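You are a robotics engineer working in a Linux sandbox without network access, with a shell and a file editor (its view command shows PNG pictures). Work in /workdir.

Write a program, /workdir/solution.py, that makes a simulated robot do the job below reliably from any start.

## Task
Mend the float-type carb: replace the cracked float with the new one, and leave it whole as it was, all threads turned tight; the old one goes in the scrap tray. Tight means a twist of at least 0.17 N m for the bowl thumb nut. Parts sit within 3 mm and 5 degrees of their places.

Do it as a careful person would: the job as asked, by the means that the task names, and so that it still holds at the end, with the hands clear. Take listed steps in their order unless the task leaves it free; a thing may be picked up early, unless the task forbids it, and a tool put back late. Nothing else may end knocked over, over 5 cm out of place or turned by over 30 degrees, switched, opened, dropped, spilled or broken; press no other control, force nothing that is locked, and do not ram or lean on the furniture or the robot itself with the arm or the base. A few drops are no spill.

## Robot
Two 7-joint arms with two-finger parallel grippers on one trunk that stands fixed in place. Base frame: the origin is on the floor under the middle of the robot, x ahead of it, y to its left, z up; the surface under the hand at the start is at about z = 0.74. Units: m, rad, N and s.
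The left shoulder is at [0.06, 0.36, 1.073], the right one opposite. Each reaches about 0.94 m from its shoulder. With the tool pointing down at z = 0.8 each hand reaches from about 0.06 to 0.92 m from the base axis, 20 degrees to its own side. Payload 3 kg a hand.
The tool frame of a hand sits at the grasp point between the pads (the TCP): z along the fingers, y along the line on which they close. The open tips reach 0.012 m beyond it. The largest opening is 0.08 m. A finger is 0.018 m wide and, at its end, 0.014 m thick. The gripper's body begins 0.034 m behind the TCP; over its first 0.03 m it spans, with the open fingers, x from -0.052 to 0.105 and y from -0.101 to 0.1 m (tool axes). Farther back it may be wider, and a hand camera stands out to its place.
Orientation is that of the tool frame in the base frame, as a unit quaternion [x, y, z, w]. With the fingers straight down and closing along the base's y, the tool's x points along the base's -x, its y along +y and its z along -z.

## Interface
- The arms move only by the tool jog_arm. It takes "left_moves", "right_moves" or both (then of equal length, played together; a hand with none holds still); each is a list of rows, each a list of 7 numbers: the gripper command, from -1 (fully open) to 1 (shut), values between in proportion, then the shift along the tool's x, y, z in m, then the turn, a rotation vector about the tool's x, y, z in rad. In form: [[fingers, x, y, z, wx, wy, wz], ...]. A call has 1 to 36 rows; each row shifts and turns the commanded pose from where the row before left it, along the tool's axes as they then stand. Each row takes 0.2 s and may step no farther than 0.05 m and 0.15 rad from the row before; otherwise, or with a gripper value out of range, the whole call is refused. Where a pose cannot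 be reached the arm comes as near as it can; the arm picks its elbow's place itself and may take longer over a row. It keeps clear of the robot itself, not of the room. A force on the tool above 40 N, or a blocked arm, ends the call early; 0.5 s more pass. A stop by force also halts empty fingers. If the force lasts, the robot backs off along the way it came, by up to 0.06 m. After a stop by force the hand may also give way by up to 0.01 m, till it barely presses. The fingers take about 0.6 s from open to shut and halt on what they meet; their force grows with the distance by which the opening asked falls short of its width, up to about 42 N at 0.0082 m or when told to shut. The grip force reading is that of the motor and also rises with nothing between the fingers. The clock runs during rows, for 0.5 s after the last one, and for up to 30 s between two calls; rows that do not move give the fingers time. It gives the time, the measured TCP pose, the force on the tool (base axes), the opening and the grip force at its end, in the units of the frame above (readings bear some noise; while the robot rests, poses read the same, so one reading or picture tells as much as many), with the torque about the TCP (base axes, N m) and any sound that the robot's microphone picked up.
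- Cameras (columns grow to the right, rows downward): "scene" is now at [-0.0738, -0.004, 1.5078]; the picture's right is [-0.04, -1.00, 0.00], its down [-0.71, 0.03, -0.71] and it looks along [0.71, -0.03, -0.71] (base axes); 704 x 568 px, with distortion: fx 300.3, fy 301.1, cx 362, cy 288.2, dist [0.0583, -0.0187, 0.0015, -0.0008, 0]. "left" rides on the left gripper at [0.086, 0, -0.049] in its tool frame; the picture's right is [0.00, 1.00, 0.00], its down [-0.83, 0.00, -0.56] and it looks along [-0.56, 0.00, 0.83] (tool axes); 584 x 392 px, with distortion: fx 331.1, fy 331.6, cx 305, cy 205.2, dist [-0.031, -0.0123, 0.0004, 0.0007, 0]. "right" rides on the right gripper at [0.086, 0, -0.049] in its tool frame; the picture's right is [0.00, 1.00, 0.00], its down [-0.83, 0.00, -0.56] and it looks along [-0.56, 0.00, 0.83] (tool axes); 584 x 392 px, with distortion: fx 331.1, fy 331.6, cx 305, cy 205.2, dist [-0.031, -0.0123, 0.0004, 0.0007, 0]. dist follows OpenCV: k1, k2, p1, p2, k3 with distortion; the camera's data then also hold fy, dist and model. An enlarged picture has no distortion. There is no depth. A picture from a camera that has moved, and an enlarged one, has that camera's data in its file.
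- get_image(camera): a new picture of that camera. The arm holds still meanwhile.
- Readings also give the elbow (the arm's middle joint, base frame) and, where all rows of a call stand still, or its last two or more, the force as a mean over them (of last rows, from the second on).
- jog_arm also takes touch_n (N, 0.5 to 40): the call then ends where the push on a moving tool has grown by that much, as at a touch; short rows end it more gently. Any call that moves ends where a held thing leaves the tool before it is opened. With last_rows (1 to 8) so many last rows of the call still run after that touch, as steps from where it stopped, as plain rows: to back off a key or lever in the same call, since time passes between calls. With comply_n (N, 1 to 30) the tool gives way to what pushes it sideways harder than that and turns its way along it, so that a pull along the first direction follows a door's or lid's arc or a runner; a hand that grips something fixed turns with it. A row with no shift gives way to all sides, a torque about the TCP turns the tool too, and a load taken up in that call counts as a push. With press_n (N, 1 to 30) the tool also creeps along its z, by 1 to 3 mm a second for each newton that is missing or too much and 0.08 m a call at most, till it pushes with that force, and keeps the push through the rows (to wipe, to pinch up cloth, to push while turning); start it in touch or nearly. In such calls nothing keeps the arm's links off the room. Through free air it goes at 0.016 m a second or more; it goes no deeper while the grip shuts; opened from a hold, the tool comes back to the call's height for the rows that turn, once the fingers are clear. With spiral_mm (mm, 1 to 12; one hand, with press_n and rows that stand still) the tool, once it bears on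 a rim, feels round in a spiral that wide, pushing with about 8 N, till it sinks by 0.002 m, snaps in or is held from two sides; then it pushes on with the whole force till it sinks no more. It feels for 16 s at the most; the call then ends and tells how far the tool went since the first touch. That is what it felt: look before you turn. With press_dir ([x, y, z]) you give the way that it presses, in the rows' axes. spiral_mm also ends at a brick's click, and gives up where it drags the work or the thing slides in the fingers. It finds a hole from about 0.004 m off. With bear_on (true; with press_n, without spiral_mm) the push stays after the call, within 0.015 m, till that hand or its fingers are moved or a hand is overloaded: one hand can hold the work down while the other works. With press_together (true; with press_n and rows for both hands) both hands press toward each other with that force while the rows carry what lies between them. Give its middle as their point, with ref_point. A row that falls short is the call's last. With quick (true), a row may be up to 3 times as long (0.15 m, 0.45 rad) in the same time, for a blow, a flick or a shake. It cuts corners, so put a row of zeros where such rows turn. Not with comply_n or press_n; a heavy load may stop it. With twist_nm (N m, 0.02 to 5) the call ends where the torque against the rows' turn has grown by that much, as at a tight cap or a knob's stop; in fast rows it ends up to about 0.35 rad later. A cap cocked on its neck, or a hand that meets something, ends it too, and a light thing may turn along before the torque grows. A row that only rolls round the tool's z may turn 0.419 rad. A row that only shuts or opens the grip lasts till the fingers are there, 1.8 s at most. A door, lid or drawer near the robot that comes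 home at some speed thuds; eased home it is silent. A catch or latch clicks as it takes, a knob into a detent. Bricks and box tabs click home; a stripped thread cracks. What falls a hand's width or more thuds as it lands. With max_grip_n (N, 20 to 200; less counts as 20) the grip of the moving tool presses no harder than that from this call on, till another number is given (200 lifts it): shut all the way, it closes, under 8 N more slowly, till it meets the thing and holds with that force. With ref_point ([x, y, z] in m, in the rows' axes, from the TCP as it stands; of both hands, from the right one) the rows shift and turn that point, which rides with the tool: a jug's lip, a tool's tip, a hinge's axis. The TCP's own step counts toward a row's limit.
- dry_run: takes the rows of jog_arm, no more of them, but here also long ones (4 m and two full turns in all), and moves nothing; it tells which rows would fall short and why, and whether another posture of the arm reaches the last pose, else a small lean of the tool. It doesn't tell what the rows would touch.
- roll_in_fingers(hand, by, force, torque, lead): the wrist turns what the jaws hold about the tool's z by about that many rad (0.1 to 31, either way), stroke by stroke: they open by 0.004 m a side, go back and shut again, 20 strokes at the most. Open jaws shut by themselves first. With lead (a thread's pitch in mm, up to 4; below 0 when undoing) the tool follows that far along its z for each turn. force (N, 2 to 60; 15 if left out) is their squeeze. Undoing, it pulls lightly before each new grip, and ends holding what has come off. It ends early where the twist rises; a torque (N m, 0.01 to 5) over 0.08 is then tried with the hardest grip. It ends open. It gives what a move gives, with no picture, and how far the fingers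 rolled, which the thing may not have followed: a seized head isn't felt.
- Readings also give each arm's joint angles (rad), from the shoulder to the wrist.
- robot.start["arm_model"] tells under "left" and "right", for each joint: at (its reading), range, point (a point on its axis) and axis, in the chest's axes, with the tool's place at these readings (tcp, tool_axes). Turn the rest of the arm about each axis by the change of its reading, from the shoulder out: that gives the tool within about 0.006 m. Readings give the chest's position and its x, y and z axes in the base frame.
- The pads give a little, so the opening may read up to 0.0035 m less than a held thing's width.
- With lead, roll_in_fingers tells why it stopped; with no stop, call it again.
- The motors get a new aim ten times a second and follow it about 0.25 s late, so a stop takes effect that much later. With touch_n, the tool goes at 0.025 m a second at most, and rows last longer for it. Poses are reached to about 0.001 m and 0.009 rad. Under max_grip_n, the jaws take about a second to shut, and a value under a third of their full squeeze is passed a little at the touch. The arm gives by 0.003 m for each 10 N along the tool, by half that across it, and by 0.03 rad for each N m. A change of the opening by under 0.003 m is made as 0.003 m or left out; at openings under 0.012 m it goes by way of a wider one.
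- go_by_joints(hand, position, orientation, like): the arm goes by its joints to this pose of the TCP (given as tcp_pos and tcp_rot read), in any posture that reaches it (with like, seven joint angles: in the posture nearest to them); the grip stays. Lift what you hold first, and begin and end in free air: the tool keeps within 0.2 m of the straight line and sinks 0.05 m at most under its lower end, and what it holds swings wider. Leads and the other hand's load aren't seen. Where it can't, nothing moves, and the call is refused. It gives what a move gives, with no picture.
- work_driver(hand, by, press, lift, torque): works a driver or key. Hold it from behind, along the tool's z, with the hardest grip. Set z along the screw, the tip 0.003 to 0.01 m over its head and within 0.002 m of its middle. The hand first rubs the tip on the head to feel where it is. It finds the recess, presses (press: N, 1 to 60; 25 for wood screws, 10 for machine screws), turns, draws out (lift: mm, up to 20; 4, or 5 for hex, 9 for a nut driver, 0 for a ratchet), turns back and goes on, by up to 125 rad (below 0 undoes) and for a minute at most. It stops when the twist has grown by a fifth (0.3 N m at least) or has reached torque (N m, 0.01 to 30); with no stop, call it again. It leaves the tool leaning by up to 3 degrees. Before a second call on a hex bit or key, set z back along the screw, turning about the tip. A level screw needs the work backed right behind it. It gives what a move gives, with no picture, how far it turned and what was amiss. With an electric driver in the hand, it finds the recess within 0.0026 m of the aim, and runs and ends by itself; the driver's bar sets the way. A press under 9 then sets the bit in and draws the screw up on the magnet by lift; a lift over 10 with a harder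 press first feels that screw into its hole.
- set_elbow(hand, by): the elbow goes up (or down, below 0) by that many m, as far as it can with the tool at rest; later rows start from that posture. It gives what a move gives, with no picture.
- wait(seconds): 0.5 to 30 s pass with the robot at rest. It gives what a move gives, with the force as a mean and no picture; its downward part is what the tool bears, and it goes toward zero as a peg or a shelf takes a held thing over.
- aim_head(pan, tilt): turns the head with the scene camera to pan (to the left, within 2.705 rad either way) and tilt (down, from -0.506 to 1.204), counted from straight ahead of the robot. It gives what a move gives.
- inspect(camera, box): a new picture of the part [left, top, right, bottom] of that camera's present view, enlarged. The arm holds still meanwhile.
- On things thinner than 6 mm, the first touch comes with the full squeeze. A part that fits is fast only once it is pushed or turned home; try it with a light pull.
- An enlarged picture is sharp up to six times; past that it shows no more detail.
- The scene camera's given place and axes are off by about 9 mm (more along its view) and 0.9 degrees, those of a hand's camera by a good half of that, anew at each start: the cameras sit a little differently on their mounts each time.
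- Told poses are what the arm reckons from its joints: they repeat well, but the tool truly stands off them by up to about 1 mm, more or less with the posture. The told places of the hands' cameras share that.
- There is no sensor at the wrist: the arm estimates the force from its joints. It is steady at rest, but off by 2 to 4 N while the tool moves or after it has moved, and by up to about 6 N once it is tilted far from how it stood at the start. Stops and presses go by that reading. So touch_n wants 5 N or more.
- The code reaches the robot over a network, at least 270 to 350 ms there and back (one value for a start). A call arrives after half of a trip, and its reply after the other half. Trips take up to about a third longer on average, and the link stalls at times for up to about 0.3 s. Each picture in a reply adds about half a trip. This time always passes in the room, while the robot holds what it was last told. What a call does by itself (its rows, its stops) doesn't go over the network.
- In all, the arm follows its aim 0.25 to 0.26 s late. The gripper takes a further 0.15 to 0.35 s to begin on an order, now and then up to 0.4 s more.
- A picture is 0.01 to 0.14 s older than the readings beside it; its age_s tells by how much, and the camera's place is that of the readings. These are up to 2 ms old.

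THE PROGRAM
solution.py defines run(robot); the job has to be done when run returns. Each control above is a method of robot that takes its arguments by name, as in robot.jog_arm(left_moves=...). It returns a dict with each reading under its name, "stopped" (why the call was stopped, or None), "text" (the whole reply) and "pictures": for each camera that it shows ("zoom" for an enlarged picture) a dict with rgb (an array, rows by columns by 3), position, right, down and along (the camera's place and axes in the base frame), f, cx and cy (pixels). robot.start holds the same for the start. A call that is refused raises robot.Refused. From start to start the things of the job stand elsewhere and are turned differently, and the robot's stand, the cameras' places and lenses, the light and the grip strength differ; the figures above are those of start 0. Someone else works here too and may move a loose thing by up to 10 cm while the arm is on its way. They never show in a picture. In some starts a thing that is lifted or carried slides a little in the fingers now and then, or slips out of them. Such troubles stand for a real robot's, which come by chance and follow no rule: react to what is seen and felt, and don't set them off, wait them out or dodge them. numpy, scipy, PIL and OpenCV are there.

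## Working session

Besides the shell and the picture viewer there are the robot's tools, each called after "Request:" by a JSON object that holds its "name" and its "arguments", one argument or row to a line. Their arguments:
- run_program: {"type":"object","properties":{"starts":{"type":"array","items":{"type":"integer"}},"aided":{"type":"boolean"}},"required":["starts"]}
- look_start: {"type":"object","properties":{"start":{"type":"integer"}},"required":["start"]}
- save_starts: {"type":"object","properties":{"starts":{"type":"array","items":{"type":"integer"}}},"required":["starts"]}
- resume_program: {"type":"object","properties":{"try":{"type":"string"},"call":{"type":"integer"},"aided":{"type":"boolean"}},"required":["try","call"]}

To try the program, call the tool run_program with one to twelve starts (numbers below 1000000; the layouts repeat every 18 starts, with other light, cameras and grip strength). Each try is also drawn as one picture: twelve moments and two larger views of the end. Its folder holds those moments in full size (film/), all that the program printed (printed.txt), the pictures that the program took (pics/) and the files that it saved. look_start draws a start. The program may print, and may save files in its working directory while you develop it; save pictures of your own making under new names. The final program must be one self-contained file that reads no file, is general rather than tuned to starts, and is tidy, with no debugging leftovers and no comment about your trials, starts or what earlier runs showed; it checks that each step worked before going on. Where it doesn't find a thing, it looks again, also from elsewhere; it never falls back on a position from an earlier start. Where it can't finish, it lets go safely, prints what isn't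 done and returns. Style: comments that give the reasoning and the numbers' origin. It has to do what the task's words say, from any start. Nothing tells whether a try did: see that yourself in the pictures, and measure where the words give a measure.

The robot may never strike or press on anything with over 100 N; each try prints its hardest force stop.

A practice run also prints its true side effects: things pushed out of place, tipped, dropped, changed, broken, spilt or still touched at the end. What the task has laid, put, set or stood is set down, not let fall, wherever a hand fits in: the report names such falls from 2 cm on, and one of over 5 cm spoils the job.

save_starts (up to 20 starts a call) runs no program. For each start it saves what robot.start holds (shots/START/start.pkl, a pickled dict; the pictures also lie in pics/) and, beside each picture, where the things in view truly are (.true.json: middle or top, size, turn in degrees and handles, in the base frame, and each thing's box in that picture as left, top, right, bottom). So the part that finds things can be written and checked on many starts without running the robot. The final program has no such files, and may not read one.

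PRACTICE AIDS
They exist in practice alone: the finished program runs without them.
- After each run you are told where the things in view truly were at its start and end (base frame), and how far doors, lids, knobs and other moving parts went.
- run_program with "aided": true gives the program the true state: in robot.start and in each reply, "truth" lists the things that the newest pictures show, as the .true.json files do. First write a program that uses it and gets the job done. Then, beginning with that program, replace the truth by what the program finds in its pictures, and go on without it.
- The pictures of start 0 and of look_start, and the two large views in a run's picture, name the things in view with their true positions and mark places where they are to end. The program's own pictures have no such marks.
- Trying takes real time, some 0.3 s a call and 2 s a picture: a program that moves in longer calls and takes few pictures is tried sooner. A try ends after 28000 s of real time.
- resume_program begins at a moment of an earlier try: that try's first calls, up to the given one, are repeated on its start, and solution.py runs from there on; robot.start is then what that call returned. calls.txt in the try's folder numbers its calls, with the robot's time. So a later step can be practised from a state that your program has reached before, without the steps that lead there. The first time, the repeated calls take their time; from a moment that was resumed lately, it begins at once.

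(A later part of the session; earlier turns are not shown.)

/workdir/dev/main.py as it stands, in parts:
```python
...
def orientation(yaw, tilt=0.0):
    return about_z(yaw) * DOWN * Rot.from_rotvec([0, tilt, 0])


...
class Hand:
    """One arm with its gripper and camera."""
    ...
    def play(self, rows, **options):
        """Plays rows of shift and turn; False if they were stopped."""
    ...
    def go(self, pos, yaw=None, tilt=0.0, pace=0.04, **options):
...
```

```bash
cd /workdir && cat dev/debug.py && ls runs/ dev/ && tail -n 30 runs/012_start15/log.txt | cut -c1-260
```

```text
# ================= practice-only logging =================
import pickle as _pk, traceback as _tb, time as _tm
np.set_printoptions(precision=4, suppress=True, linewidth=220)
_L = dict(views=[], text=[], t=0.0, truth={}, depth=0, calls=0)
_NAMES = {'thumb nut': 'bowl thumb nut', 'fibre washer': 'fiber washer'}
def _say(*a):
    _L['text'].append(f"{_L['calls']:3d} {_L['t']:6.1f} " + ' ' * _L['depth'] + ' '.join(str(x) for x in a))
def _s(x):
    if isinstance(x, Part): return x.name
    if isinstance(x, Hand): return x.name
    if isinstance(x, View): return f"v{getattr(x,'id','?')}"
    if isinstance(x, Sighting): return f"S({x.pos} lean={np.degrees(x.lean).round(1)} e={x.edges:.2f} c={x.colour:.2f})"
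    if isinstance(x, (float, np.floating)): return f'{x:.4g}'
    if isinstance(x, np.ndarray): return str(x) if x.size < 8 else f'<{x.shape}>'
    if isinstance(x, (tuple, list)): return '(' + ','.join(_s(y) for y in x[:4]) + ')'
    if callable(x): return 'fn'
    return str(x)
def _true(part):
    t = _L['truth'].get(_NAMES.get(part.name, part.name))
    return '' if t is None else f"TRUE {t['centre'][:2]} z{t['foot_top_z']} yaw{t['yaw']} tilt{t['tilt']}"
class _Proxy:
    def __init__(s, robot): s._r = robot; s.start = robot.start; s.Refused = robot.Refused
    def __getattr__(s, name):
        f = getattr(s._r, name)
        def call(**k):
            r = f(**k); _L['calls'] += 1
            if 't' in r: _L['t'] = r['t']
            if r.get('pictures'): _L['truth'] = {t['name']: t for t in r.get('truth', []) if 'centre' in t}
            if name == 'jog_arm':
                h = 'left' if 'left_moves' in k else 'right'; rows = k[h + '_moves']
                o = {a: b for a, b in k.items() if not a.endswith('moves')}
                R = Rot.from_quat(r[h + '_tcp_rot']); ax = R.apply(UP); y = R.apply([0, 1, 0])
                _say('.', h[0], len(rows), o or '', np.array(r[h + '_tcp_pos']), f"y{np.arctan2(-y[0],y[1]):.2f} ax{ax[0]:.3f},{ax[1]:.3f}", 'F', r[h + '_wrist_force'], 'Tz', r[h + '_torque'][2],
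                     'w', r[h + '_gripper_width'], 'STOP ' + r['stopped'][8:90] if r['stopped'] else '')
                for l in r['text'].split('\n'):
                    if not l.startswith(('t:', 'left_', 'right_', 'chest', 'head pan', 'left joints allow', 'right joints allow', 'stops so far', 'stopped in')): _say('   |', l[:200])
            return r
        return call
_vinit = View.__init__
def _view_init(self, picture, *a, **k):
    _vinit(self, picture, *a, **k)
    if _L.get('lens') is not None and any(picture['rgb'] is r for r in _L['lens']): return
    self.id = len(_L['views'])
    p = {a: b for a, b in picture.items() if a != 'rgb'}
    _L['views'].append(dict(pic=p, jpg=cv2.imencode('.jpg', picture['rgb'][..., ::-1], [1, 96, cv2.IMWRITE_JPEG_SAMPLING_FACTOR, cv2.IMWRITE_JPEG_SAMPLING_FACTOR_444])[1].tobytes(), tool=self.tool.as_quat(),
                            mount=a[1] if len(a) > 1 else np.zeros(6), wood=self.wood, truth=_L['truth'], call=_L['calls'], uses=[],
                            hand=getattr(_L['job'].hand, 'name', None), tcp=getattr(_L['job'].hand, 'pos', None)))
View.__init__ = _view_init
def _trace(owner, name, enter=True):
    f = owner[name] if isinstance(owner, dict) else getattr(owner, name)
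    def g(*a, **k):
        args = a if isinstance(owner, dict) else a[1:]
        head = name + ' ' + ' '.join(_s(x) for x in args)
        if enter: _say('>', head)
        _L['depth'] += 1; t0 = _tm.process_time()
        try: r = f(*a, **k)
        finally: _L['depth'] -= 1
        part = next((x for x in args if isinstance(x, Part)), None); view = next((x for x in args if isinstance(x, View)), None)
        if view is not None and hasattr(view, 'id'):
            _L['views'][view.id]['uses'].append((name, [x.name if isinstance(x, Part) else x for x in args if not isinstance(x, View) and not callable(x)], vars(r) if isinstance(r, Sighting) else r if name != 'stereo' else None))
            _L['views'][view.id]['wood'] = view.wood
        if not enter or r is not None: _say('<', name if enter else head, '=', _s(r), _true(part) if part is not None and not enter else '', f'[{_tm.process_time()-t0:.1f}s]' if not enter else '')
        return r
    if isinstance(owner, dict): owner[name] = g
    else: setattr(owner, name, g)
for _n in ('locate', 'notch_direction', 'find_carbs', 'find_tray', 'stereo', 'bare_room', 'locate_on_edge'):
    if _n in globals(): _trace(globals(), _n, False)
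_fit = fit
def fit(view, part, pos, spread, **k):
    r = _fit(view, part, pos, spread, **k)
    if hasattr(view, 'id'): _L['views'][view.id]['uses'].append(('fit', [part.name, pos, spread], vars(r)))
    return r
_solve = solve_mount
def solve_mount(sights, top):
    r = _solve(sights, top)
    if len(sights) > 6: _say('mount', (r[0][:3] * 1e3).round(2), np.degrees(r[0][3:]).round(2), r[1], round(r[2], 1))
    return r
for _n in ('spot', 'look_in_hand', 'choose_grasp', 'comes_away'): _trace(Job, _n, False)
for _n in [n for n in vars(Job) if n in ('measure_carb', 'calibrate', 'find_tray', 'find', 'take', 'take_off', 'set_down', 'park', 'scrap', 'put_on', 'unscrew', 'screw_on', 'bring', 'tighten', 'topple', 'right_up', 'seat_on', 'finish')]: _trace(Job, _n)
_jinit = Job.__init__
def _job_init(self, robot):
    _L['job'] = self; _L['lens'] = [robot.start['pictures'][h]['rgb'] for h in ('left', 'right')]
    _jinit(self, robot)
Job.__init__ = _job_init
_run = run
def run(robot):
    try: _run(_Proxy(robot))
    except Exception:
        _say(_tb.format_exc()); print(_tb.format_exc()[-500:])
    finally:
        j = _L['job']
        open('log.txt', 'w').write('\n'.join(_L['text']) + '\n')
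        _pk.dump(dict(views=_L['views'], carb=j.carb, table=j.table, facing=j.facing, mounts={h.name: h.mount for h in j.hands}), open('views.pkl', 'wb'))
        print('t', _L['t'], 'calls', _L['calls'])
dev/:
debug.py
dump.py
e1.py
e2.py
e3.py
e4.py
e5.py
e6.py
e7.py
e8.py
e9.py
main.py
mounts.pkl
t1.py
t2.py
t3.py
t4.py
t5.py
v1.py
xlib.py

runs/:
002_start0
003_start0
004_start0
005_start0
006_start0
007_start0
008_start0
009_start0
010_start0
011_start1
011_start10
011_start11
011_start3
011_start5
011_start7
012_start15
012_start7
291  513.3   < spot v58 fibre washer = None TRUE [0.484, 0.085] z[0.74, 0.744] yaw-79.0 tilt0 [0.2s]
292  515.7   . r 4  [ 0.5695 -0.0027  0.9999] y-0.00 ax0.002,0.006 F [0.3, 0.6, 0.5] Tz 0.0 w 0.0605 
293  515.7    < locate v59 fibre washer [0.6868 0.005  0.7398] 0.27 = None TRUE [0.484, 0.085] z[0.74, 0.744] yaw-79.0 tilt0 [0.2s]
293  515.7   < spot v59 fibre washer = None TRUE [0.484, 0.085] z[0.74, 0.744] yaw-79.0 tilt0 [0.2s]
294  519.1   . r 5  [0.6088 0.16   1.0006] y0.00 ax-0.002,0.004 F [-1.0, 2.1, 0.9] Tz 0.09 w 0.0605 
295  519.1    < locate v60 fibre washer [0.7258 0.1655 0.7398] 0.27 = None TRUE [0.484, 0.085] z[0.74, 0.744] yaw-79.0 tilt0 [0.2s]
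295  519.1   < spot v60 fibre washer = None TRUE [0.484, 0.085] z[0.74, 0.744] yaw-79.0 tilt0 [0.2s]
296  523.4   . r 9  [ 0.6105 -0.1583  1.0007] y0.01 ax0.000,-0.004 F [1.2, 0.3, 1.1] Tz -0.15 w 0.0605 
297  523.4    < locate v61 fibre washer [ 0.7285 -0.1543  0.7398] 0.27 = None TRUE [0.484, 0.085] z[0.74, 0.744] yaw-79.0 tilt0 [0.2s]
297  523.4   < spot v61 fibre washer = None TRUE [0.484, 0.085] z[0.74, 0.744] yaw-79.0 tilt0 [0.2s]
298  530.3   . r 22  [ 0.6412 -0.0016  1.0003] y3.13 ax-0.002,-0.006 F [0.1, 0.0, 0.6] Tz -0.08 w 0.0605 
299  530.3    < locate v62 fibre washer [ 0.5227 -0.0063  0.7398] 0.27 = S([0.4835 0.0847 0.7398] lean=[-0. -0.] e=0.95 c=1.00) TRUE [0.484, 0.085] z[0.74, 0.744] yaw-79.0 tilt0 [0.2s]
299  530.3   < spot v62 fibre washer = [0.4835 0.0847 0.7398] TRUE [0.484, 0.085] z[0.74, 0.744] yaw-79.0 tilt0 [0.2s]
299  530.3  > take fibre washer True ()
299  530.3   < choose_grasp fibre washer True () = (right,-0.6981,-0.35) TRUE [0.484, 0.085] z[0.74, 0.744] yaw-79.0 tilt0 [0.1s]
300  537.9   . r 29  [0.4434 0.1181 0.8999] y-0.70 ax0.261,-0.215 F [0.0, 1.7, -0.9] Tz -0.01 w 0.0324 
301  537.9   < locate v63 fibre washer [0.4835 0.0847 0.7398] 0.012 = S([0.4837 0.0846 0.7398] lean=[0. 0.] e=0.86 c=1.00) TRUE [0.484, 0.085] z[0.74, 0.744] yaw-79.0 tilt0 [0.0s]
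302  544.9   . r 4 {'touch_n': 8} [0.4797 0.0889 0.7694] y-0.70 ax0.263,-0.221 F [1.2, 0.3, -1.2] Tz 0.04 w 0.0324 
303  544.9   < locate v64 fibre washer [0.4837 0.0846 0.7398] 0.012 = S([0.4842 0.0846 0.7398] lean=[0. 0.] e=0.85 c=1.00) TRUE [0.484, 0.085] z[0.74, 0.744] yaw-79.0 tilt0 [0.0s]
304  547.0   . r 1 {'touch_n': 8} [0.4823 0.0853 0.7579] y-0.69 ax0.263,-0.221 F [0.7, 1.1, -0.6] Tz 0.04 w 0.0324 
305  549.1   . r 6 {'touch_n': 6} [0.483  0.0853 0.7545] y-0.69 ax0.263,-0.221 F [0.2, 2.0, -0.5] Tz -0.13 w 0.0324 STOP in row 6 (right hand): the force on the tool changed by as much as was asked; the 
306  550.2   . r 1  [0.4831 0.085  0.7556] y-0.71 ax0.260,-0.224 F [0.6, 2.3, -1.1] Tz -0.08 w 0.0324 
307  551.8   . r 2 {'max_grip_n': 42} [0.4829 0.0851 0.7555] y-0.70 ax0.260,-0.223 F [0.3, 2.6, -1.0] Tz -0.07 w 0.0172 
308  551.8   < look_in_hand fibre washer [0.0045 0.     0.0151] = ([0.0003 0.0001 0.0167],[-0.0008  0.005   0.0003],0.8564) TRUE [0.487, 0.083] z[0.74, 0.744] yaw-63.0 tilt0 [0.0s]
308  551.8  < take = True  
308  551.8  > park fibre washer
309  554.1   . r 4  [0.4423 0.1186 0.9005] y-0.70 ax0.263,-0.216 F [0.3, 2.3, -1.4] Tz -0.08 w 0.0172 
310  556.0   . r 5  [ 0.4994 -0.0002  0.9194] y0.00 ax0.344,-0.001 F [1.3, 1.6, 0.2] Tz 0.01 w 0.0172 
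311  556.0   < bare_room v66 <(161, 161, 2)> 0.7398 0.002 = <(161, 161)>  [0.0s]
312  557.5   . r 4  [0.4938 0.0076 0.9194] y0.00 ax0.344,-0.004 F [0.9, 1.1, 0.6] Tz 0.02 w 0.0 STOP in row 1 (right hand): the held thing left the tool; the commanded pose is now the
```

```bash
cd /workdir && sed -n 1000,1200p dev/main.py; awk '$1>=268 && $1<=292' runs/012_start15/log.txt | cut -c1-230
```

```text
            nut.pos = nut.pos + PITCH * (hand.yaw - before) / (2 * np.pi) * UP
            if nut.pos[2] > self.table + STUD_TIP - 0.004 and self.comes_away():
                return hand.holds(nut)
        hand.jaws(nut.width + 0.011)
        return False

    def screw_on(self):
        hand, nut = self.hand, self.nut
        low, high = hand.yaws
        height = hand.pos[2] + hand.rot.apply(self.hold.offset)[2]
        hand.roll(hand.yaw - low, PITCH, press_n=5)
        if self.comes_away():
            raise Stuck('the thumb nut did not take the thread')
        height -= 0.5 * PITCH
        for _ in range(14):
            self.grip_anew(high, max(height, self.seat(nut)[2]) + nut.grip)
            before = hand.yaw
            ran = hand.roll(before - low, PITCH, twist_nm=0.25)
            height -= PITCH * (before - hand.yaw) / (2 * np.pi)
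            if not ran and height < self.seat(nut)[2] + 0.0015:
                break
        for _ in range(3):
            self.grip_anew(high - 1.0, self.seat(nut)[2] + nut.grip)
            hand.roll(1.2, pace=0.15)
            self.grip_anew(hand.yaw, self.seat(nut)[2] + nut.grip)
            if not hand.roll(0.6, pace=0.1, twist_nm=0.3):
                self.tight = True
                return

    # ------------------------------------------------ the steps

    def bring(self, part, goal):
        """Brings a part to the 'bench', the 'tray' or the 'carb', and sees that it is there."""
        shunned = []
        for attempt in range(12):
            if attempt or not self.on_carb(part):
                self.find(part)
            if self.on_carb(part):
                if goal == 'carb' and abs(part.pos[2] - self.seat(part)[2]) < 0.0015:
                    return
                held = self.take_off(part)
            elif goal == 'bench' or goal == 'tray' and self.in_tray(part.pos):
                return
            else:
                held = self.take(part, goal == 'carb', shunned)
            hand = self.hand
            if not held:
                continue
            if goal == 'tray' and hand.aim[1] == 0 and hand.reaches(self.tray[0] + 0.025 * UP):
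                self.scrap(part)
            elif goal == 'carb' and not self.on_carb(part) and self.fit_to_mount(hand, part, *hand.aim):
                self.put_on(part)
            else:
                self.park(part)
        raise Stuck(f'the {part.name} could not be brought to the {goal}')

    def run(self):
        self.measure_carb()
        self.find_tray()
        self.find(self.new)
        self.obstacles(self.carb + [-0.14, 0, 0], None)
        for part in (self.nut, self.washer, self.bowl):
            self.bring(part, 'bench')
        self.bring(self.old, 'tray')
        for part in (self.new, self.bowl, self.washer, self.nut):
            self.bring(part, 'carb')
        self.rest(self.hand)


def run(robot):
    job = Job(robot)
    try:
        job.run()
    except Stuck as trouble:
        print('Not done:', trouble)
268  474.6   . r 1  [ 0.6691 -0.0006  0.8444] y0.01 ax0.004,-0.006 F [0.9, 1.7, 0.0] Tz -0.01 w 0.053 
269  475.9   . r 1  [0.669  0.0002 0.8452] y-0.00 ax-0.008,0.004 F [0.9, 2.4, -0.1] Tz 0.06 w 0.053 
270  480.9   . r 19 {'touch_n': 8} [0.6695 0.0003 0.8271] y-0.00 ax0.002,0.002 F [0.0, 1.9, 0.8] Tz -0.04 w 0.053 STOP in row 19 (right hand): the force on the tool changed by as much as was asked; the
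271  482.4   . r 2  [0.6695 0.0003 0.8271] y-0.00 ax0.002,0.002 F [0.1, 2.3, 0.6] Tz -0.04 w 0.0632 
271  482.4  > find float bowl
272  483.8   . r 2  [0.6688 0.0004 0.9   ] y0.00 ax-0.002,-0.006 F [-1.3, 1.1, 1.5] Tz 0.02 w 0.0632 
273  484.9   . r 1  [ 0.6705 -0.0003  0.899 ] y-0.00 ax-0.004,0.004 F [-0.7, 0.4, 1.2] Tz 0.05 w 0.0632 
274  484.9   < spot v53 float bowl = [ 0.6694 -0.0002  0.7982] TRUE [0.67, 0.0] z[0.798, 0.837] yaw-90.0 tilt0 [0.1s]
274  484.9 > bring fibre washer carb
274  484.9  > find fibre washer
275  488.1   . r 7  [0.4474 0.0998 0.8992] y0.00 ax0.004,-0.002 F [2.4, 1.1, 0.2] Tz -0.06 w 0.0632 
276  488.1    < locate v54 fibre washer [0.4981 0.1024 0.7398] 0.27 = S([0.448  0.0997 0.7398] lean=[-0.  0.] e=0.91 c=1.00) TRUE [0.449, 0.1] z[0.74, 0.744] yaw-131.0 tilt0 [0.2s]
276  488.1   < spot v54 fibre washer = [0.448  0.0997 0.7398] TRUE [0.449, 0.1] z[0.74, 0.744] yaw-131.0 tilt0 [0.2s]
276  488.1  > take fibre washer True ()
276  488.1   < choose_grasp fibre washer True () = (right,0,0) TRUE [0.449, 0.1] z[0.74, 0.744] yaw-131.0 tilt0 [0.0s]
277  490.5   . r 1  [0.448  0.0998 0.9001] y-0.01 ax0.004,-0.002 F [1.9, 1.3, 0.1] Tz -0.04 w 0.0331 
278  490.5   < locate v55 fibre washer [0.448  0.0997 0.7398] 0.012 = S([0.4484 0.0998 0.7398] lean=[-0.  0.] e=0.96 c=1.00) TRUE [0.449, 0.1] z[0.74, 0.744] yaw-131.0 tilt0 [0.0s]
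279  497.4   . r 4 {'touch_n': 8} [0.4486 0.1    0.7676] y0.00 ax0.002,0.006 F [0.9, 1.1, 1.6] Tz 0.0 w 0.0331 
280  497.4   < locate v56 fibre washer [0.4484 0.0998 0.7398] 0.012 = S([0.448  0.1002 0.7398] lean=[0. 0.] e=0.84 c=1.00) TRUE [0.449, 0.1] z[0.74, 0.744] yaw-131.0 tilt0 [0.0s]
281  499.4   . r 1 {'touch_n': 8} [0.4483 0.0995 0.7555] y0.00 ax-0.006,-0.004 F [1.2, 1.3, 0.9] Tz 0.05 w 0.0331 
282  501.8   . r 6 {'touch_n': 6} [0.4478 0.1005 0.7522] y-0.01 ax0.002,-0.002 F [1.7, 1.1, 0.9] Tz 0.01 w 0.0331 STOP in row 6 (right hand): the force on the tool changed by as much as was asked; the 
283  503.0   . r 1  [0.4486 0.0995 0.753 ] y0.01 ax0.002,0.006 F [1.0, 1.9, 1.2] Tz 0.09 w 0.0331 
284  505.1   . r 2 {'max_grip_n': 42} [0.4485 0.0995 0.7531] y0.00 ax0.002,0.006 F [1.0, 1.8, 1.2] Tz 0.09 w 0.0183 
285  505.1   < look_in_hand fibre washer [0.0001 0.     0.0133] = ([-0.0023 -0.0002  0.0146],[0.001  0.011  0.0001],0.866) TRUE [0.449, 0.1] z[0.74, 0.744] yaw-131.0 tilt0 [0.0s]
285  505.1  < take = True  
285  505.1  > put_on fibre washer
286  507.4   . r 4  [0.4489 0.1001 0.9002] y-0.00 ax-0.006,-0.004 F [0.7, 2.2, -0.4] Tz -0.06 w 0.0183 
287  508.8   . r 7  [0.5396 0.0581 0.8991] y-0.00 ax-0.008,-0.002 F [-0.4, 0.6, -0.8] Tz 0.06 w 0.0 STOP in row 3 (right hand): the held thing left the tool; the commanded pose is now the
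287  508.8      | heard: thud
288  510.6   . r 4  [0.6696 0.0002 0.8767] y0.00 ax-0.004,-0.002 F [0.8, 0.9, 1.4] Tz 0.04 w 0.0 
288  510.6  > find fibre washer
289  512.2   . r 1  [0.6692 0.0002 0.8988] y-0.00 ax0.002,-0.002 F [0.3, 1.4, 0.1] Tz 0.01 w 0.0605 
290  513.3   . r 1  [0.6703 0.0002 0.8999] y-0.00 ax0.002,-0.002 F [-0.3, 1.4, -0.3] Tz 0.08 w 0.0605 
291  513.3    < locate v58 fibre washer [0.7207 0.0027 0.7398] 0.27 = None TRUE [0.484, 0.085] z[0.74, 0.744] yaw-79.0 tilt0 [0.2s]
291  513.3   < spot v58 fibre washer = None TRUE [0.484, 0.085] z[0.74, 0.744] yaw-79.0 tilt0 [0.2s]
292  515.7   . r 4  [ 0.5695 -0.0027  0.9999] y-0.00 ax0.002,0.006 F [0.3, 0.6, 0.5] Tz 0.0 w 0.0605 
```

```bash
cd /workdir && cp solution.py /tmp/solution_prev.py && cat dev/main.py > solution.py && cat >> solution.py <<'EOF'

def run(robot):
    np.set_printoptions(precision=2, suppress=True, linewidth=220)
    h = Hand(robot, 'right')
    P = np.array([0.67, 0.0, 0.93])
    h.go(P, 0.0)
    out = []
    def rep(tag):
        e = (orientation(0.0).inv() * h.rot).as_rotvec()
        out.append(f"{tag:10s} {orientation(0.0).inv().apply(h.pos - P) * 1e3} {e * 1e3} {h.reading['right_joint angles']}")
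    rep('start')
    for i in range(2):
        h.play(np.zeros((2, 6))); rep('zero')
    for ax, name in ((1, 'y'), (0, 'x')):
        for s in (1, -1, -1, 1):
            for i in range(5):
                r = np.zeros((1, 6)); r[0, ax] = s * 0.0003
                h.play(r); rep(f'{name}{s:+d}')
    for ax, name in ((3, 'wx'), (4, 'wy')):
        for s in (1, -1, -1, 1):
            for i in range(4):
                r = np.zeros((1, 6)); r[0, ax] = s * 0.003
                h.play(r); rep(f'{name}{s:+d}')
    for i in range(3):
        h.play([[0, 0, 0.02, 0, 0, 0]]); rep('down20')
    for i in range(3):
        h.play([[0, 0, 0.0012, 0, 0, 0]] * 3); rep('down3.6')
    for i in range(3):
        h.play([[0, 0, -0.02, 0, 0, 0]]); rep('up20')
    open('log.txt', 'w').write('\n'.join(out) + '\n')
EOF
python -c "import ast;ast.parse(open('solution.py').read())"
```

```text
(no output)
```

Request:
{"name": "run_program", "arguments": {
  "starts": [15],
  "aided": true
}}

```text
start 15: the program ran to its end; ended at 97 s after 84 calls; force stops 0; side effects: none; picture: runs/013_start15/film.png
truly, at the start (base frame, m): new float middle [0.544, 0.015, 0.749], turned -25.0 degrees; float bowl middle [0.67, 0.0, 0.817], turned -90.0 degrees; fiber washer middle [0.67, 0.0, 0.838], turned -90.0 degrees; bowl thumb nut middle [0.67, 0.0, 0.847], turned -90.0 degrees; scrap tray top [0.705, -0.159, 0.744], turned -76.0 degrees; push rod middle [0.773, 0.271, 0.801], turned -90.0 degrees; head nut middle [0.59, 0.33, 0.748], turned -90.0 degrees; push rod middle [0.774, 0.321, 0.801], turned -90.0 degrees; rocker arm middle [0.685, 0.295, 0.746], turned -90.0 degrees; head nut middle [0.59, 0.38, 0.748], turned -90.0 degrees; rocker arm middle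 [0.685, 0.35, 0.746], turned -90.0 degrees; push rod stand middle [0.775, 0.295, 0.758], turned -90.0 degrees; scrap tray middle [0.705, -0.159, 0.754], turned -76.0 degrees; rocker nut middle [0.65, 0.415, 0.749], turned -90.0 degrees; head nut middle [0.59, 0.43, 0.748], turned -90.0 degrees; washer peg middle [0.741, 0.075, 0.754], turned -91.0 degrees
truly, at the end (base frame, m): new float middle [0.544, 0.015, 0.749], turned -25.0 degrees; float bowl middle [0.67, 0.0, 0.817], turned -90.0 degrees; fiber washer middle [0.67, 0.0, 0.838], turned -90.0 degrees; bowl thumb nut middle [0.67, 0.0, 0.847], turned -90.0 degrees; scrap tray top [0.705, -0.159, 0.744], turned -76.0 degrees; washer peg middle [0.741, 0.075, 0.754], turned -91.0 degrees; scrap tray middle [0.705, -0.159, 0.754], turned -76.0 degrees; carburetor leaflet middle [0.892, -0.133, 0.873], turned -90.0 degrees; push rod middle [0.773, 0.271, 0.801], turned -90.0 degrees; head nut middle [0.59, 0.33, 0.748], turned -90.0 degrees; push rod middle [0.774, 0.321, 0.801], turned -90.0 degrees; rocker arm middle [0.685, 0.295, 0.746], turned -90.0 degrees; head nut middle [0.59, 0.38, 0.748], turned -90.0 degrees; rocker arm middle [0.685, 0.35, 0.746], turned -90.0 degrees; push rod stand middle [0.775, 0.295, 0.758], turned -90.0 degrees; rocker nut middle [0.65, 0.415, 0.749], turned -90.0 degrees
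```

```bash
cd /workdir && cut -c1-125 runs/013_start15/log.txt | sed 's/  */ /g'
```

```text
start [ 0.3 0.7 -0.2] [4. 2. 2.] [0.393, 0.646, 0.18, 1.508, -0.131, 1.004, 0.609]
zero [ 0.5 0.3 -0.2] [0. 0. 0.] [0.389, 0.642, 0.18, 1.515, -0.129, 0.997, 0.606]
zero [ 0.5 0.3 -0.2] [0. 2. 0.] [0.389, 0.642, 0.18, 1.515, -0.129, 0.998, 0.606]
y+1 [ 0.5 0.3 -0.2] [0. 2. 0.] [0.389, 0.642, 0.18, 1.515, -0.129, 0.998, 0.606]
y+1 [ 0.4 1.5 -0.4] [0. 2. 0.] [0.391, 0.644, 0.18, 1.51, -0.129, 1.0, 0.607]
y+1 [ 0.4 1.5 -0.4] [0. 2. 0.] [0.391, 0.644, 0.18, 1.51, -0.129, 0.998, 0.607]
y+1 [ 0.4 1.5 -0.4] [0. 2. 0.] [0.391, 0.644, 0.18, 1.51, -0.129, 0.998, 0.607]
y+1 [ 0.4 1.5 -0.4] [0. 2. 0.] [0.391, 0.644, 0.18, 1.51, -0.129, 0.998, 0.607]
y-1 [ 0.4 1.5 -0.4] [0. 2. 0.] [0.391, 0.644, 0.18, 1.51, -0.129, 0.998, 0.607]
y-1 [ 0.4 1.5 -0.4] [0. 2. 0.] [0.391, 0.644, 0.18, 1.51, -0.129, 0.998, 0.607]
y-1 [ 0.4 1.5 -0.4] [0. 2. 0.] [0.391, 0.644, 0.18, 1.51, -0.129, 0.998, 0.607]
y-1 [ 0.4 1.5 -0.4] [0. 2. 0.] [0.391, 0.644, 0.18, 1.51, -0.129, 0.998, 0.607]
y-1 [ 0.4 0.5 -0.5] [0. 0. 0.] [0.389, 0.642, 0.18, 1.515, -0.127, 0.998, 0.606]
y-1 [ 0.4 0.5 -0.4] [0. 2. 0.] [0.391, 0.642, 0.18, 1.513, -0.127, 0.998, 0.606]
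y-1 [ 0.4 0.5 -0.5] [0. 2. 0.] [0.391, 0.642, 0.18, 1.513, -0.127, 0.998, 0.606]
y-1 [-0.2 -0.8 -0.5] [0. 2. 0.] [0.389, 0.642, 0.18, 1.513, -0.127, 0.998, 0.604]
y-1 [-0.2 -0.8 -0.5] [0. 2. 0.] [0.389, 0.642, 0.18, 1.513, -0.127, 0.998, 0.604]
y-1 [-0.2 -0.8 -0.5] [0. 2. 0.] [0.389, 0.642, 0.18, 1.513, -0.127, 0.998, 0.604]
y+1 [-0.2 -0.8 -0.5] [0. 2. 0.] [0.389, 0.642, 0.18, 1.513, -0.127, 0.998, 0.604]
y+1 [-0.2 -0.8 -0.5] [0. 2. 0.] [0.389, 0.642, 0.18, 1.513, -0.127, 0.998, 0.604]
y+1 [-0.2 -0.8 -0.5] [0. 2. 0.] [0.389, 0.642, 0.18, 1.513, -0.127, 0.998, 0.604]
y+1 [ 0.5 0.5 -0.4] [0. 2. 0.] [0.391, 0.642, 0.18, 1.513, -0.129, 0.998, 0.606]
y+1 [ 0.4 0.4 -0.4] [0. 2. 0.] [0.391, 0.642, 0.18, 1.513, -0.127, 0.998, 0.606]
x+1 [ 0.4 0.4 -0.4] [0. 2. 0.] [0.391, 0.642, 0.18, 1.513, -0.127, 0.998, 0.606]
x+1 [ 0.4 0.5 -0.4] [0. 2. 0.] [0.391, 0.642, 0.18, 1.513, -0.127, 0.998, 0.606]
x+1 [ 0.4 0.5 -0.4] [0. 2. 0.] [0.391, 0.642, 0.18, 1.513, -0.127, 0.998, 0.606]
x+1 [ 1.6 0.5 -0.3] [0. 2. 0.] [0.391, 0.641, 0.18, 1.518, -0.127, 0.997, 0.607]
x+1 [ 1.5 0.4 -0.3] [0. 2. 0.] [0.391, 0.641, 0.18, 1.518, -0.127, 0.997, 0.607]
x-1 [ 1.5 0.5 -0.3] [0. 2. 0.] [0.391, 0.641, 0.18, 1.518, -0.127, 0.997, 0.607]
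x-1 [ 1.5 0.5 -0.3] [0. 2. 0.] [0.391, 0.641, 0.18, 1.518, -0.127, 0.997, 0.607]
x-1 [ 0.4 0.6 -0.5] [0. 2. 0.] [0.391, 0.642, 0.18, 1.513, -0.127, 0.998, 0.606]
x-1 [ 0.4 0.6 -0.5] [0. 0. 0.] [0.391, 0.642, 0.18, 1.513, -0.127, 0.998, 0.606]
x-1 [ 0.4 0.6 -0.5] [0. 2. 0.] [0.391, 0.642, 0.18, 1.513, -0.127, 0.998, 0.606]
x-1 [-0.6 0.1 -0.1] [0. 2. 0.] [0.389, 0.646, 0.18, 1.51, -0.127, 1.0, 0.604]
x-1 [-0.6 0.1 -0.1] [0. 2. 0.] [0.389, 0.646, 0.18, 1.51, -0.127, 1.0, 0.604]
x-1 [-0.6 0.1 -0.1] [0. 2. 0.] [0.389, 0.646, 0.18, 1.51, -0.127, 1.0, 0.604]
x-1 [-0.6 0.2 -0.1] [0. 2. 0.] [0.389, 0.646, 0.18, 1.51, -0.127, 1.0, 0.604]
x-1 [-1.6 -0.2 -0.2] [0. 2. 0.] [0.389, 0.648, 0.18, 1.504, -0.127, 1.002, 0.604]
x+1 [-1.6 -0.1 -0.4] [0. 2. 0.] [0.389, 0.648, 0.18, 1.504, -0.127, 1.002, 0.604]
x+1 [-0.6 0.3 -0.6] [0. 0. 0.] [0.391, 0.646, 0.18, 1.51, -0.127, 1.0, 0.606]
x+1 [-0.6 0.3 -0.5] [0. 2. 0.] [0.391, 0.646, 0.18, 1.51, -0.127, 1.0, 0.604]
x+1 [-0.6 0.3 -0.5] [0. 2. 0.] [0.391, 0.646, 0.18, 1.51, -0.127, 1.0, 0.604]
x+1 [-0.6 0.3 -0.5] [0. 2. 0.] [0.391, 0.646, 0.18, 1.51, -0.127, 1.0, 0.604]
wx+1 [-0.6 0.3 -0.5] [0. 2. 0.] [0.391, 0.646, 0.18, 1.51, -0.127, 1.0, 0.604]
wx+1 [-0.6 0.3 -0.5] [0. 2. 0.] [0.391, 0.646, 0.18, 1.51, -0.127, 1.0, 0.604]
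wx+1 [ 0.5 0.3 -0.6] [8. 2. 2.] [0.394, 0.646, 0.176, 1.506, -0.134, 1.007, 0.609]
wx+1 [ 0.5 0.4 -0.6] [8. 2. 0.] [0.394, 0.646, 0.176, 1.506, -0.134, 1.007, 0.611]
wx-1 [ 0.5 0.4 -0.6] [8. 2. 0.] [0.394, 0.646, 0.176, 1.506, -0.134, 1.007, 0.611]
wx-1 [ 0.5 0.4 -0.6] [8. 2. 0.] [0.394, 0.646, 0.176, 1.506, -0.134, 1.007, 0.611]
wx-1 [ 0.5 0.4 -0.7] [0. 0. 0.] [0.391, 0.642, 0.18, 1.513, -0.127, 0.998, 0.606]
wx-1 [ 0.5 0.3 -0.6] [0. 0. 0.] [0.391, 0.642, 0.18, 1.513, -0.127, 0.998, 0.606]
wx-1 [ 0.5 0.3 -0.6] [0. 0. 0.] [0.391, 0.642, 0.18, 1.513, -0.127, 0.998, 0.606]
wx-1 [ 0.7 0.2 -0.5] [-8. 0. 0.] [0.386, 0.639, 0.183, 1.52, -0.122, 0.988, 0.602]
wx-1 [ 0.5 0.2 -0.7] [-8. 0. 0.] [0.386, 0.639, 0.183, 1.52, -0.122, 0.988, 0.602]
wx-1 [ 0.5 0.2 -0.7] [-8. 0. 0.] [0.386, 0.639, 0.183, 1.52, -0.122, 0.988, 0.602]
wx+1 [ 0.5 0.2 -0.7] [-8. 0. 0.] [0.386, 0.639, 0.183, 1.52, -0.122, 0.988, 0.602]
wx+1 [ 0.5 0.2 -0.7] [-8. 0. 2.] [0.386, 0.639, 0.183, 1.52, -0.122, 0.988, 0.602]
wx+1 [ 0.5 0.2 -0.7] [-8. 0. 0.] [0.386, 0.639, 0.183, 1.52, -0.122, 0.988, 0.602]
wx+1 [ 0.3 0.4 -0.8] [0. 0. 2.] [0.391, 0.642, 0.18, 1.513, -0.127, 0.998, 0.606]
wy+1 [ 0.5 0.3 -0.7] [0. 0. 0.] [0.391, 0.642, 0.18, 1.513, -0.127, 0.998, 0.606]
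wy+1 [ 0.5 0.3 -0.7] [0. 0. 0.] [0.391, 0.642, 0.18, 1.513, -0.127, 0.998, 0.606]
wy+1 [ 0.5 0.3 -0.5] [ 0. 10. 0.] [0.387, 0.648, 0.182, 1.504, -0.122, 1.009, 0.602]
wy+1 [ 0.4 0.4 -0.7] [0. 8. 0.] [0.387, 0.648, 0.182, 1.504, -0.122, 1.009, 0.602]
wy-1 [ 0.4 0.3 -0.7] [0. 8. 0.] [0.387, 0.648, 0.182, 1.504, -0.122, 1.009, 0.602]
wy-1 [ 0.4 0.3 -0.7] [0. 8. 0.] [0.387, 0.648, 0.182, 1.504, -0.122, 1.009, 0.602]
wy-1 [ 0.1 0.2 -0.8] [0. 0. 2.] [0.391, 0.642, 0.18, 1.513, -0.127, 0.998, 0.606]
wy-1 [ 0.2 0.2 -0.6] [0. 0. 0.] [0.391, 0.644, 0.18, 1.513, -0.127, 0.998, 0.606]
wy-1 [ 0.2 0.2 -0.6] [0. 0. 0.] [0.391, 0.644, 0.18, 1.513, -0.127, 0.998, 0.606]
wy-1 [ 0.4 0.1 -0.5] [ 2. -8. 2.] [0.393, 0.639, 0.178, 1.522, -0.133, 0.988, 0.609]
wy-1 [ 0.3 0.2 -0.6] [ 2. -8. 0.] [0.393, 0.639, 0.178, 1.52, -0.133, 0.988, 0.609]
wy-1 [ 0.3 0.2 -0.6] [ 2. -8. 0.] [0.393, 0.639, 0.178, 1.522, -0.133, 0.988, 0.609]
wy+1 [ 0.3 0.2 -0.6] [ 2. -8. 0.] [0.393, 0.639, 0.178, 1.522, -0.133, 0.988, 0.609]
wy+1 [ 0.3 0.2 -0.6] [ 2. -8. 0.] [0.393, 0.639, 0.178, 1.52, -0.133, 0.988, 0.609]
wy+1 [ 0.3 0.2 -0.6] [ 2. -8. 0.] [0.393, 0.639, 0.178, 1.522, -0.133, 0.988, 0.609]
wy+1 [ 0.1 0.4 -0.7] [0. 0. 0.] [0.391, 0.642, 0.18, 1.513, -0.127, 0.998, 0.606]
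down20 [-0.2 0.4 18.9] [0. 0. 2.] [0.393, 0.67, 0.175, 1.52, -0.133, 0.963, 0.607]
down20 [-0.1 0.4 38.7] [0. 0. 2.] [0.396, 0.698, 0.171, 1.525, -0.136, 0.929, 0.611]
down20 [ 0.1 0.7 59.8] [0. 0. 0.] [0.4, 0.73, 0.166, 1.529, -0.141, 0.895, 0.613]
down3.6 [ 0.1 0.2 63.4] [0. 0. 0.] [0.4, 0.735, 0.164, 1.531, -0.143, 0.888, 0.614]
down3.6 [ 0.1 0.1 66.7] [0. 0. 0.] [0.4, 0.74, 0.164, 1.531, -0.143, 0.883, 0.614]
down3.6 [ 0. 0.3 70.9] [0. 0. 0.] [0.401, 0.747, 0.162, 1.531, -0.145, 0.876, 0.614]
up20 [ 0.3 -0.2 51.3] [0. 2. 2.] [0.398, 0.714, 0.168, 1.532, -0.138, 0.908, 0.611]
up20 [ 0.2 0.2 30.4] [0. 0. 2.] [0.396, 0.684, 0.171, 1.527, -0.133, 0.942, 0.609]
up20 [ 0.7 0. 11.1] [0. 2. 0.] [0.394, 0.656, 0.173, 1.522, -0.127, 0.976, 0.606]
```

```bash
cd /workdir && cat dev/main.py > solution.py && cat >> solution.py <<'EOF'

def run(robot):
    np.set_printoptions(precision=1, suppress=True, linewidth=220)
    h = Hand(robot, 'right')
    P = np.array([0.67, 0.0, 0.93])
    h.go(P, 0.0)
    out = []
    C = np.zeros(6)
    def rep(tag):
        e = (orientation(0.0).inv() * h.rot).as_rotvec()
        out.append(f"{tag:4s} {C * 1e3} -> {orientation(0.0).inv().apply(h.pos - P) * 1e3} {e * 1e3}")
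    def play(rows, tag):
        rows = np.array(rows, float); C[:] += rows.sum(0)
        h.play(rows); rep(tag)
    play(np.zeros((2, 6)), 'zero')
    for ax, name in ((1, 'y'), (0, 'x')):
        for s in (1, -1):
            for i in range(7):
                r = np.zeros((2, 6)); r[0, ax] = s * 0.00025; r[0, 2] = -0.004; r[1, 2] = 0.004
                play(r, name + 'z')
    for ax, name in ((1, 'y'),):
        for s in (1, -1):
            for i in range(7):
                r = np.zeros((2, 6)); r[0, ax] = s * 0.00025 - 0.004; r[1, ax] = 0.004
                play(r, name + 'y')
    for s in (1, -1):
        for i in range(6):
            r = np.zeros((2, 6)); r[0, 3] = s * 0.002; r[0, 5] = -0.05; r[1, 5] = 0.05
            play(r, 'wxz')
    open('log.txt', 'w').write('\n'.join(out) + '\n')
EOF
python -c "import ast;ast.parse(open('solution.py').read())"
```

```text
(no output)
```

Request:
{"name": "run_program", "arguments": {
  "starts": [15],
  "aided": true
}}

```text
start 15: the program ran to its end; ended at 77 s after 56 calls; force stops 0; side effects: none; picture: runs/014_start15/film.png
truly, at the start (base frame, m): new float middle [0.544, 0.015, 0.749], turned -25.0 degrees; float bowl middle [0.67, 0.0, 0.817], turned -90.0 degrees; fiber washer middle [0.67, 0.0, 0.838], turned -90.0 degrees; bowl thumb nut middle [0.67, 0.0, 0.847], turned -90.0 degrees; scrap tray top [0.705, -0.159, 0.744], turned -76.0 degrees; push rod middle [0.773, 0.271, 0.801], turned -90.0 degrees; head nut middle [0.59, 0.33, 0.748], turned -90.0 degrees; push rod middle [0.774, 0.321, 0.801], turned -90.0 degrees; rocker arm middle [0.685, 0.295, 0.746], turned -90.0 degrees; head nut middle [0.59, 0.38, 0.748], turned -90.0 degrees; rocker arm middle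 [0.685, 0.35, 0.746], turned -90.0 degrees; push rod stand middle [0.775, 0.295, 0.758], turned -90.0 degrees; scrap tray middle [0.705, -0.159, 0.754], turned -76.0 degrees; rocker nut middle [0.65, 0.415, 0.749], turned -90.0 degrees; head nut middle [0.59, 0.43, 0.748], turned -90.0 degrees; washer peg middle [0.741, 0.075, 0.754], turned -91.0 degrees
truly, at the end (base frame, m): new float middle [0.544, 0.015, 0.749], turned -25.0 degrees; float bowl middle [0.67, 0.0, 0.817], turned -90.0 degrees; fiber washer middle [0.67, 0.0, 0.838], turned -90.0 degrees; bowl thumb nut middle [0.67, 0.0, 0.847], turned -90.0 degrees; scrap tray top [0.705, -0.159, 0.744], turned -76.0 degrees; washer peg middle [0.741, 0.075, 0.754], turned -91.0 degrees; scrap tray middle [0.705, -0.159, 0.754], turned -76.0 degrees; carburetor leaflet middle [0.892, -0.133, 0.873], turned -90.0 degrees; push rod middle [0.773, 0.271, 0.801], turned -90.0 degrees; head nut middle [0.59, 0.33, 0.748], turned -90.0 degrees; push rod middle [0.774, 0.321, 0.801], turned -90.0 degrees; rocker arm middle [0.685, 0.295, 0.746], turned -90.0 degrees; head nut middle [0.59, 0.38, 0.748], turned -90.0 degrees; rocker arm middle [0.685, 0.35, 0.746], turned -90.0 degrees; push rod stand middle [0.775, 0.295, 0.758], turned -90.0 degrees; rocker nut middle [0.65, 0.415, 0.749], turned -90.0 degrees
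```

```bash
cd /workdir && cat runs/014_start15/log.txt | sed 's/  */ /g'
```

```text
zero [0. 0. 0. 0. 0. 0.] -> [-0.4 -0.1 -0.3] [0. 2. 0.]
yz [0. 0.2 0. 0. 0. 0. ] -> [ 0.6 0.4 -0.3] [0. 2. 0.]
yz [0. 0.5 0. 0. 0. 0. ] -> [ 0.5 0.3 -0.7] [0. 0. 0.]
yz [0. 0.8 0. 0. 0. 0. ] -> [ 0.3 0.6 -0.8] [0. 2. 0.]
yz [0. 1. 0. 0. 0. 0.] -> [ 0.1 1.3 -0.8] [0. 0. 0.]
yz [0. 1.2 0. 0. 0. 0. ] -> [ 0.1 1.2 -0.6] [0. 2. 0.]
yz [0. 1.5 0. 0. 0. 0. ] -> [ 0. 1.3 -0.7] [0. 2. 0.]
yz [0. 1.8 0. 0. 0. 0. ] -> [-0.1 2.2 -0.5] [0. 0. 0.]
yz [0. 1.5 0. 0. 0. 0. ] -> [0. 1.3 0. ] [0. 2. 2.]
yz [0. 1.2 0. 0. 0. 0. ] -> [ 0. 1.5 -0.1] [0. 2. 0.]
yz [0. 1. 0. 0. 0. 0.] -> [ 0.1 1.6 -0.4] [0. 2. 0.]
yz [0. 0.8 0. 0. 0. 0. ] -> [ 0.2 1.5 -0.8] [0. 0. 0.]
yz [0. 0.5 0. 0. 0. 0. ] -> [-0.1 0.7 -0.4] [0. 0. 2.]
yz [0. 0.2 0. 0. 0. 0. ] -> [ 0. 0.7 -0.2] [0. 2. 0.]
yz [0. 0. 0. 0. 0. 0.] -> [-0.1 0.7 -0.2] [0. 2. 0.]
xz [0.2 0. 0. 0. 0. 0. ] -> [-0.1 0.7 -0.4] [0. 0. 0.]
xz [0.5 0. 0. 0. 0. 0. ] -> [-0.1 0.6 -0.5] [0. 0. 0.]
xz [0.8 0. 0. 0. 0. 0. ] -> [ 0.8 0.6 -0.1] [0. 2. 0.]
xz [1. 0. 0. 0. 0. 0.] -> [ 0.8 0.5 -0.1] [0. 2. 0.]
xz [1.2 0. 0. 0. 0. 0. ] -> [ 0.9 0.6 -0.4] [0. 2. 0.]
xz [1.5 0. 0. 0. 0. 0. ] -> [ 1. 0.5 -0.5] [0. 0. 0.]
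xz [1.8 0. 0. 0. 0. 0. ] -> [ 1.8 0.7 -0.6] [0. 0. 0.]
xz [1.5 0. 0. 0. 0. 0. ] -> [ 1.7 0.7 -0.4] [0. 2. 0.]
xz [1.2 0. 0. 0. 0. 0. ] -> [ 1.6 0.6 -0.4] [0. 2. 0.]
xz [1. 0. 0. 0. 0. 0.] -> [ 0.4 0.5 -0.4] [0. 0. 0.]
xz [0.8 0. 0. 0. 0. 0. ] -> [ 0.4 0.4 -0.2] [0. 2. 0.]
xz [0.5 0. 0. 0. 0. 0. ] -> [ 0.3 0.4 -0.2] [0. 2. 0.]
xz [0.2 0. 0. 0. 0. 0. ] -> [ 0.3 0.5 -0.1] [0. 2. 2.]
xz [0. 0. 0. 0. 0. 0.] -> [0.3 0.5 0.1] [0. 2. 0.]
yy [0. 0.3 0. 0. 0. 0. ] -> [ 0. 0. -0.1] [0. 0. 2.]
yy [0. 0.5 0. 0. 0. 0. ] -> [0.1 0.8 0.1] [0. 0. 2.]
yy [0. 0.8 0. 0. 0. 0. ] -> [-0.1 0.5 0. ] [0. 0. 2.]
yy [0. 1. 0. 0. 0. 0.] -> [-0.2 1.3 0.3] [0. 2. 2.]
yy [0. 1.3 0. 0. 0. 0. ] -> [-0.1 1.5 -0.2] [0. 2. 2.]
yy [0. 1.5 0. 0. 0. 0. ] -> [-0.3 1.6 -0.2] [0. 2. 2.]
yy [0. 1.8 0. 0. 0. 0. ] -> [ 0.5 1.6 -0.4] [0. 2. 2.]
yy [0. 1.5 0. 0. 0. 0. ] -> [ 0.3 1.5 -0.4] [0. 0. 2.]
yy [0. 1.3 0. 0. 0. 0. ] -> [ 0.4 1.3 -0.2] [0. 0. 0.]
yy [0. 1. 0. 0. 0. 0.] -> [ 0.3 0.8 -0.1] [0. 0. 2.]
yy [0. 0.8 0. 0. 0. 0. ] -> [-0.1 1.2 -0.3] [0. 0. 2.]
yy [0. 0.5 0. 0. 0. 0. ] -> [-0.3 1.1 -0.1] [0. 2. 2.]
yy [0. 0.3 0. 0. 0. 0. ] -> [-0.2 0.5 0. ] [0. 0. 2.]
yy [0. 0. 0. 0. 0. 0.] -> [-0.2 0.2 -1. ] [0. 0. 2.]
wxz [0. 0. 0. 2. 0. 0.] -> [-0.1 0.4 -0.5] [ 0. 0. -4.]
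wxz [0. 0. 0. 4. 0. 0.] -> [-0.1 0.5 -0.6] [ 0. 0. -2.]
wxz [0. 0. 0. 6. 0. 0.] -> [ 0.4 0.2 -0.2] [ 8. 4. -2.]
wxz [0. 0. 0. 8. 0. 0.] -> [ 0.3 0.2 -0.3] [ 8. 2. -2.]
wxz [ 0. 0. 0. 10. 0. 0.] -> [ 0.3 0.3 -0.6] [8. 2. 0.]
wxz [ 0. 0. 0. 12. 0. 0.] -> [ 0.2 0.1 -0.5] [ 8. 2. -2.]
wxz [ 0. 0. 0. 10. 0. 0.] -> [ 0.2 0.2 -0.4] [8. 2. 0.]
wxz [0. 0. 0. 8. 0. 0.] -> [ 0.2 0.2 -0.6] [8. 2. 0.]
wxz [0. 0. 0. 6. 0. 0.] -> [0.2 0.3 0.2] [ 8. 2. -2.]
wxz [0. 0. 0. 4. 0. 0.] -> [ 0.1 0.3 -0.2] [ 6. 2. -4.]
wxz [0. 0. 0. 2. 0. 0.] -> [-0.1 0.9 -0.4] [ 0. 0. -4.]
wxz [0. 0. 0. 0. 0. 0.] -> [ 0.1 0.1 -0.5] [0. 0. 0.]
```

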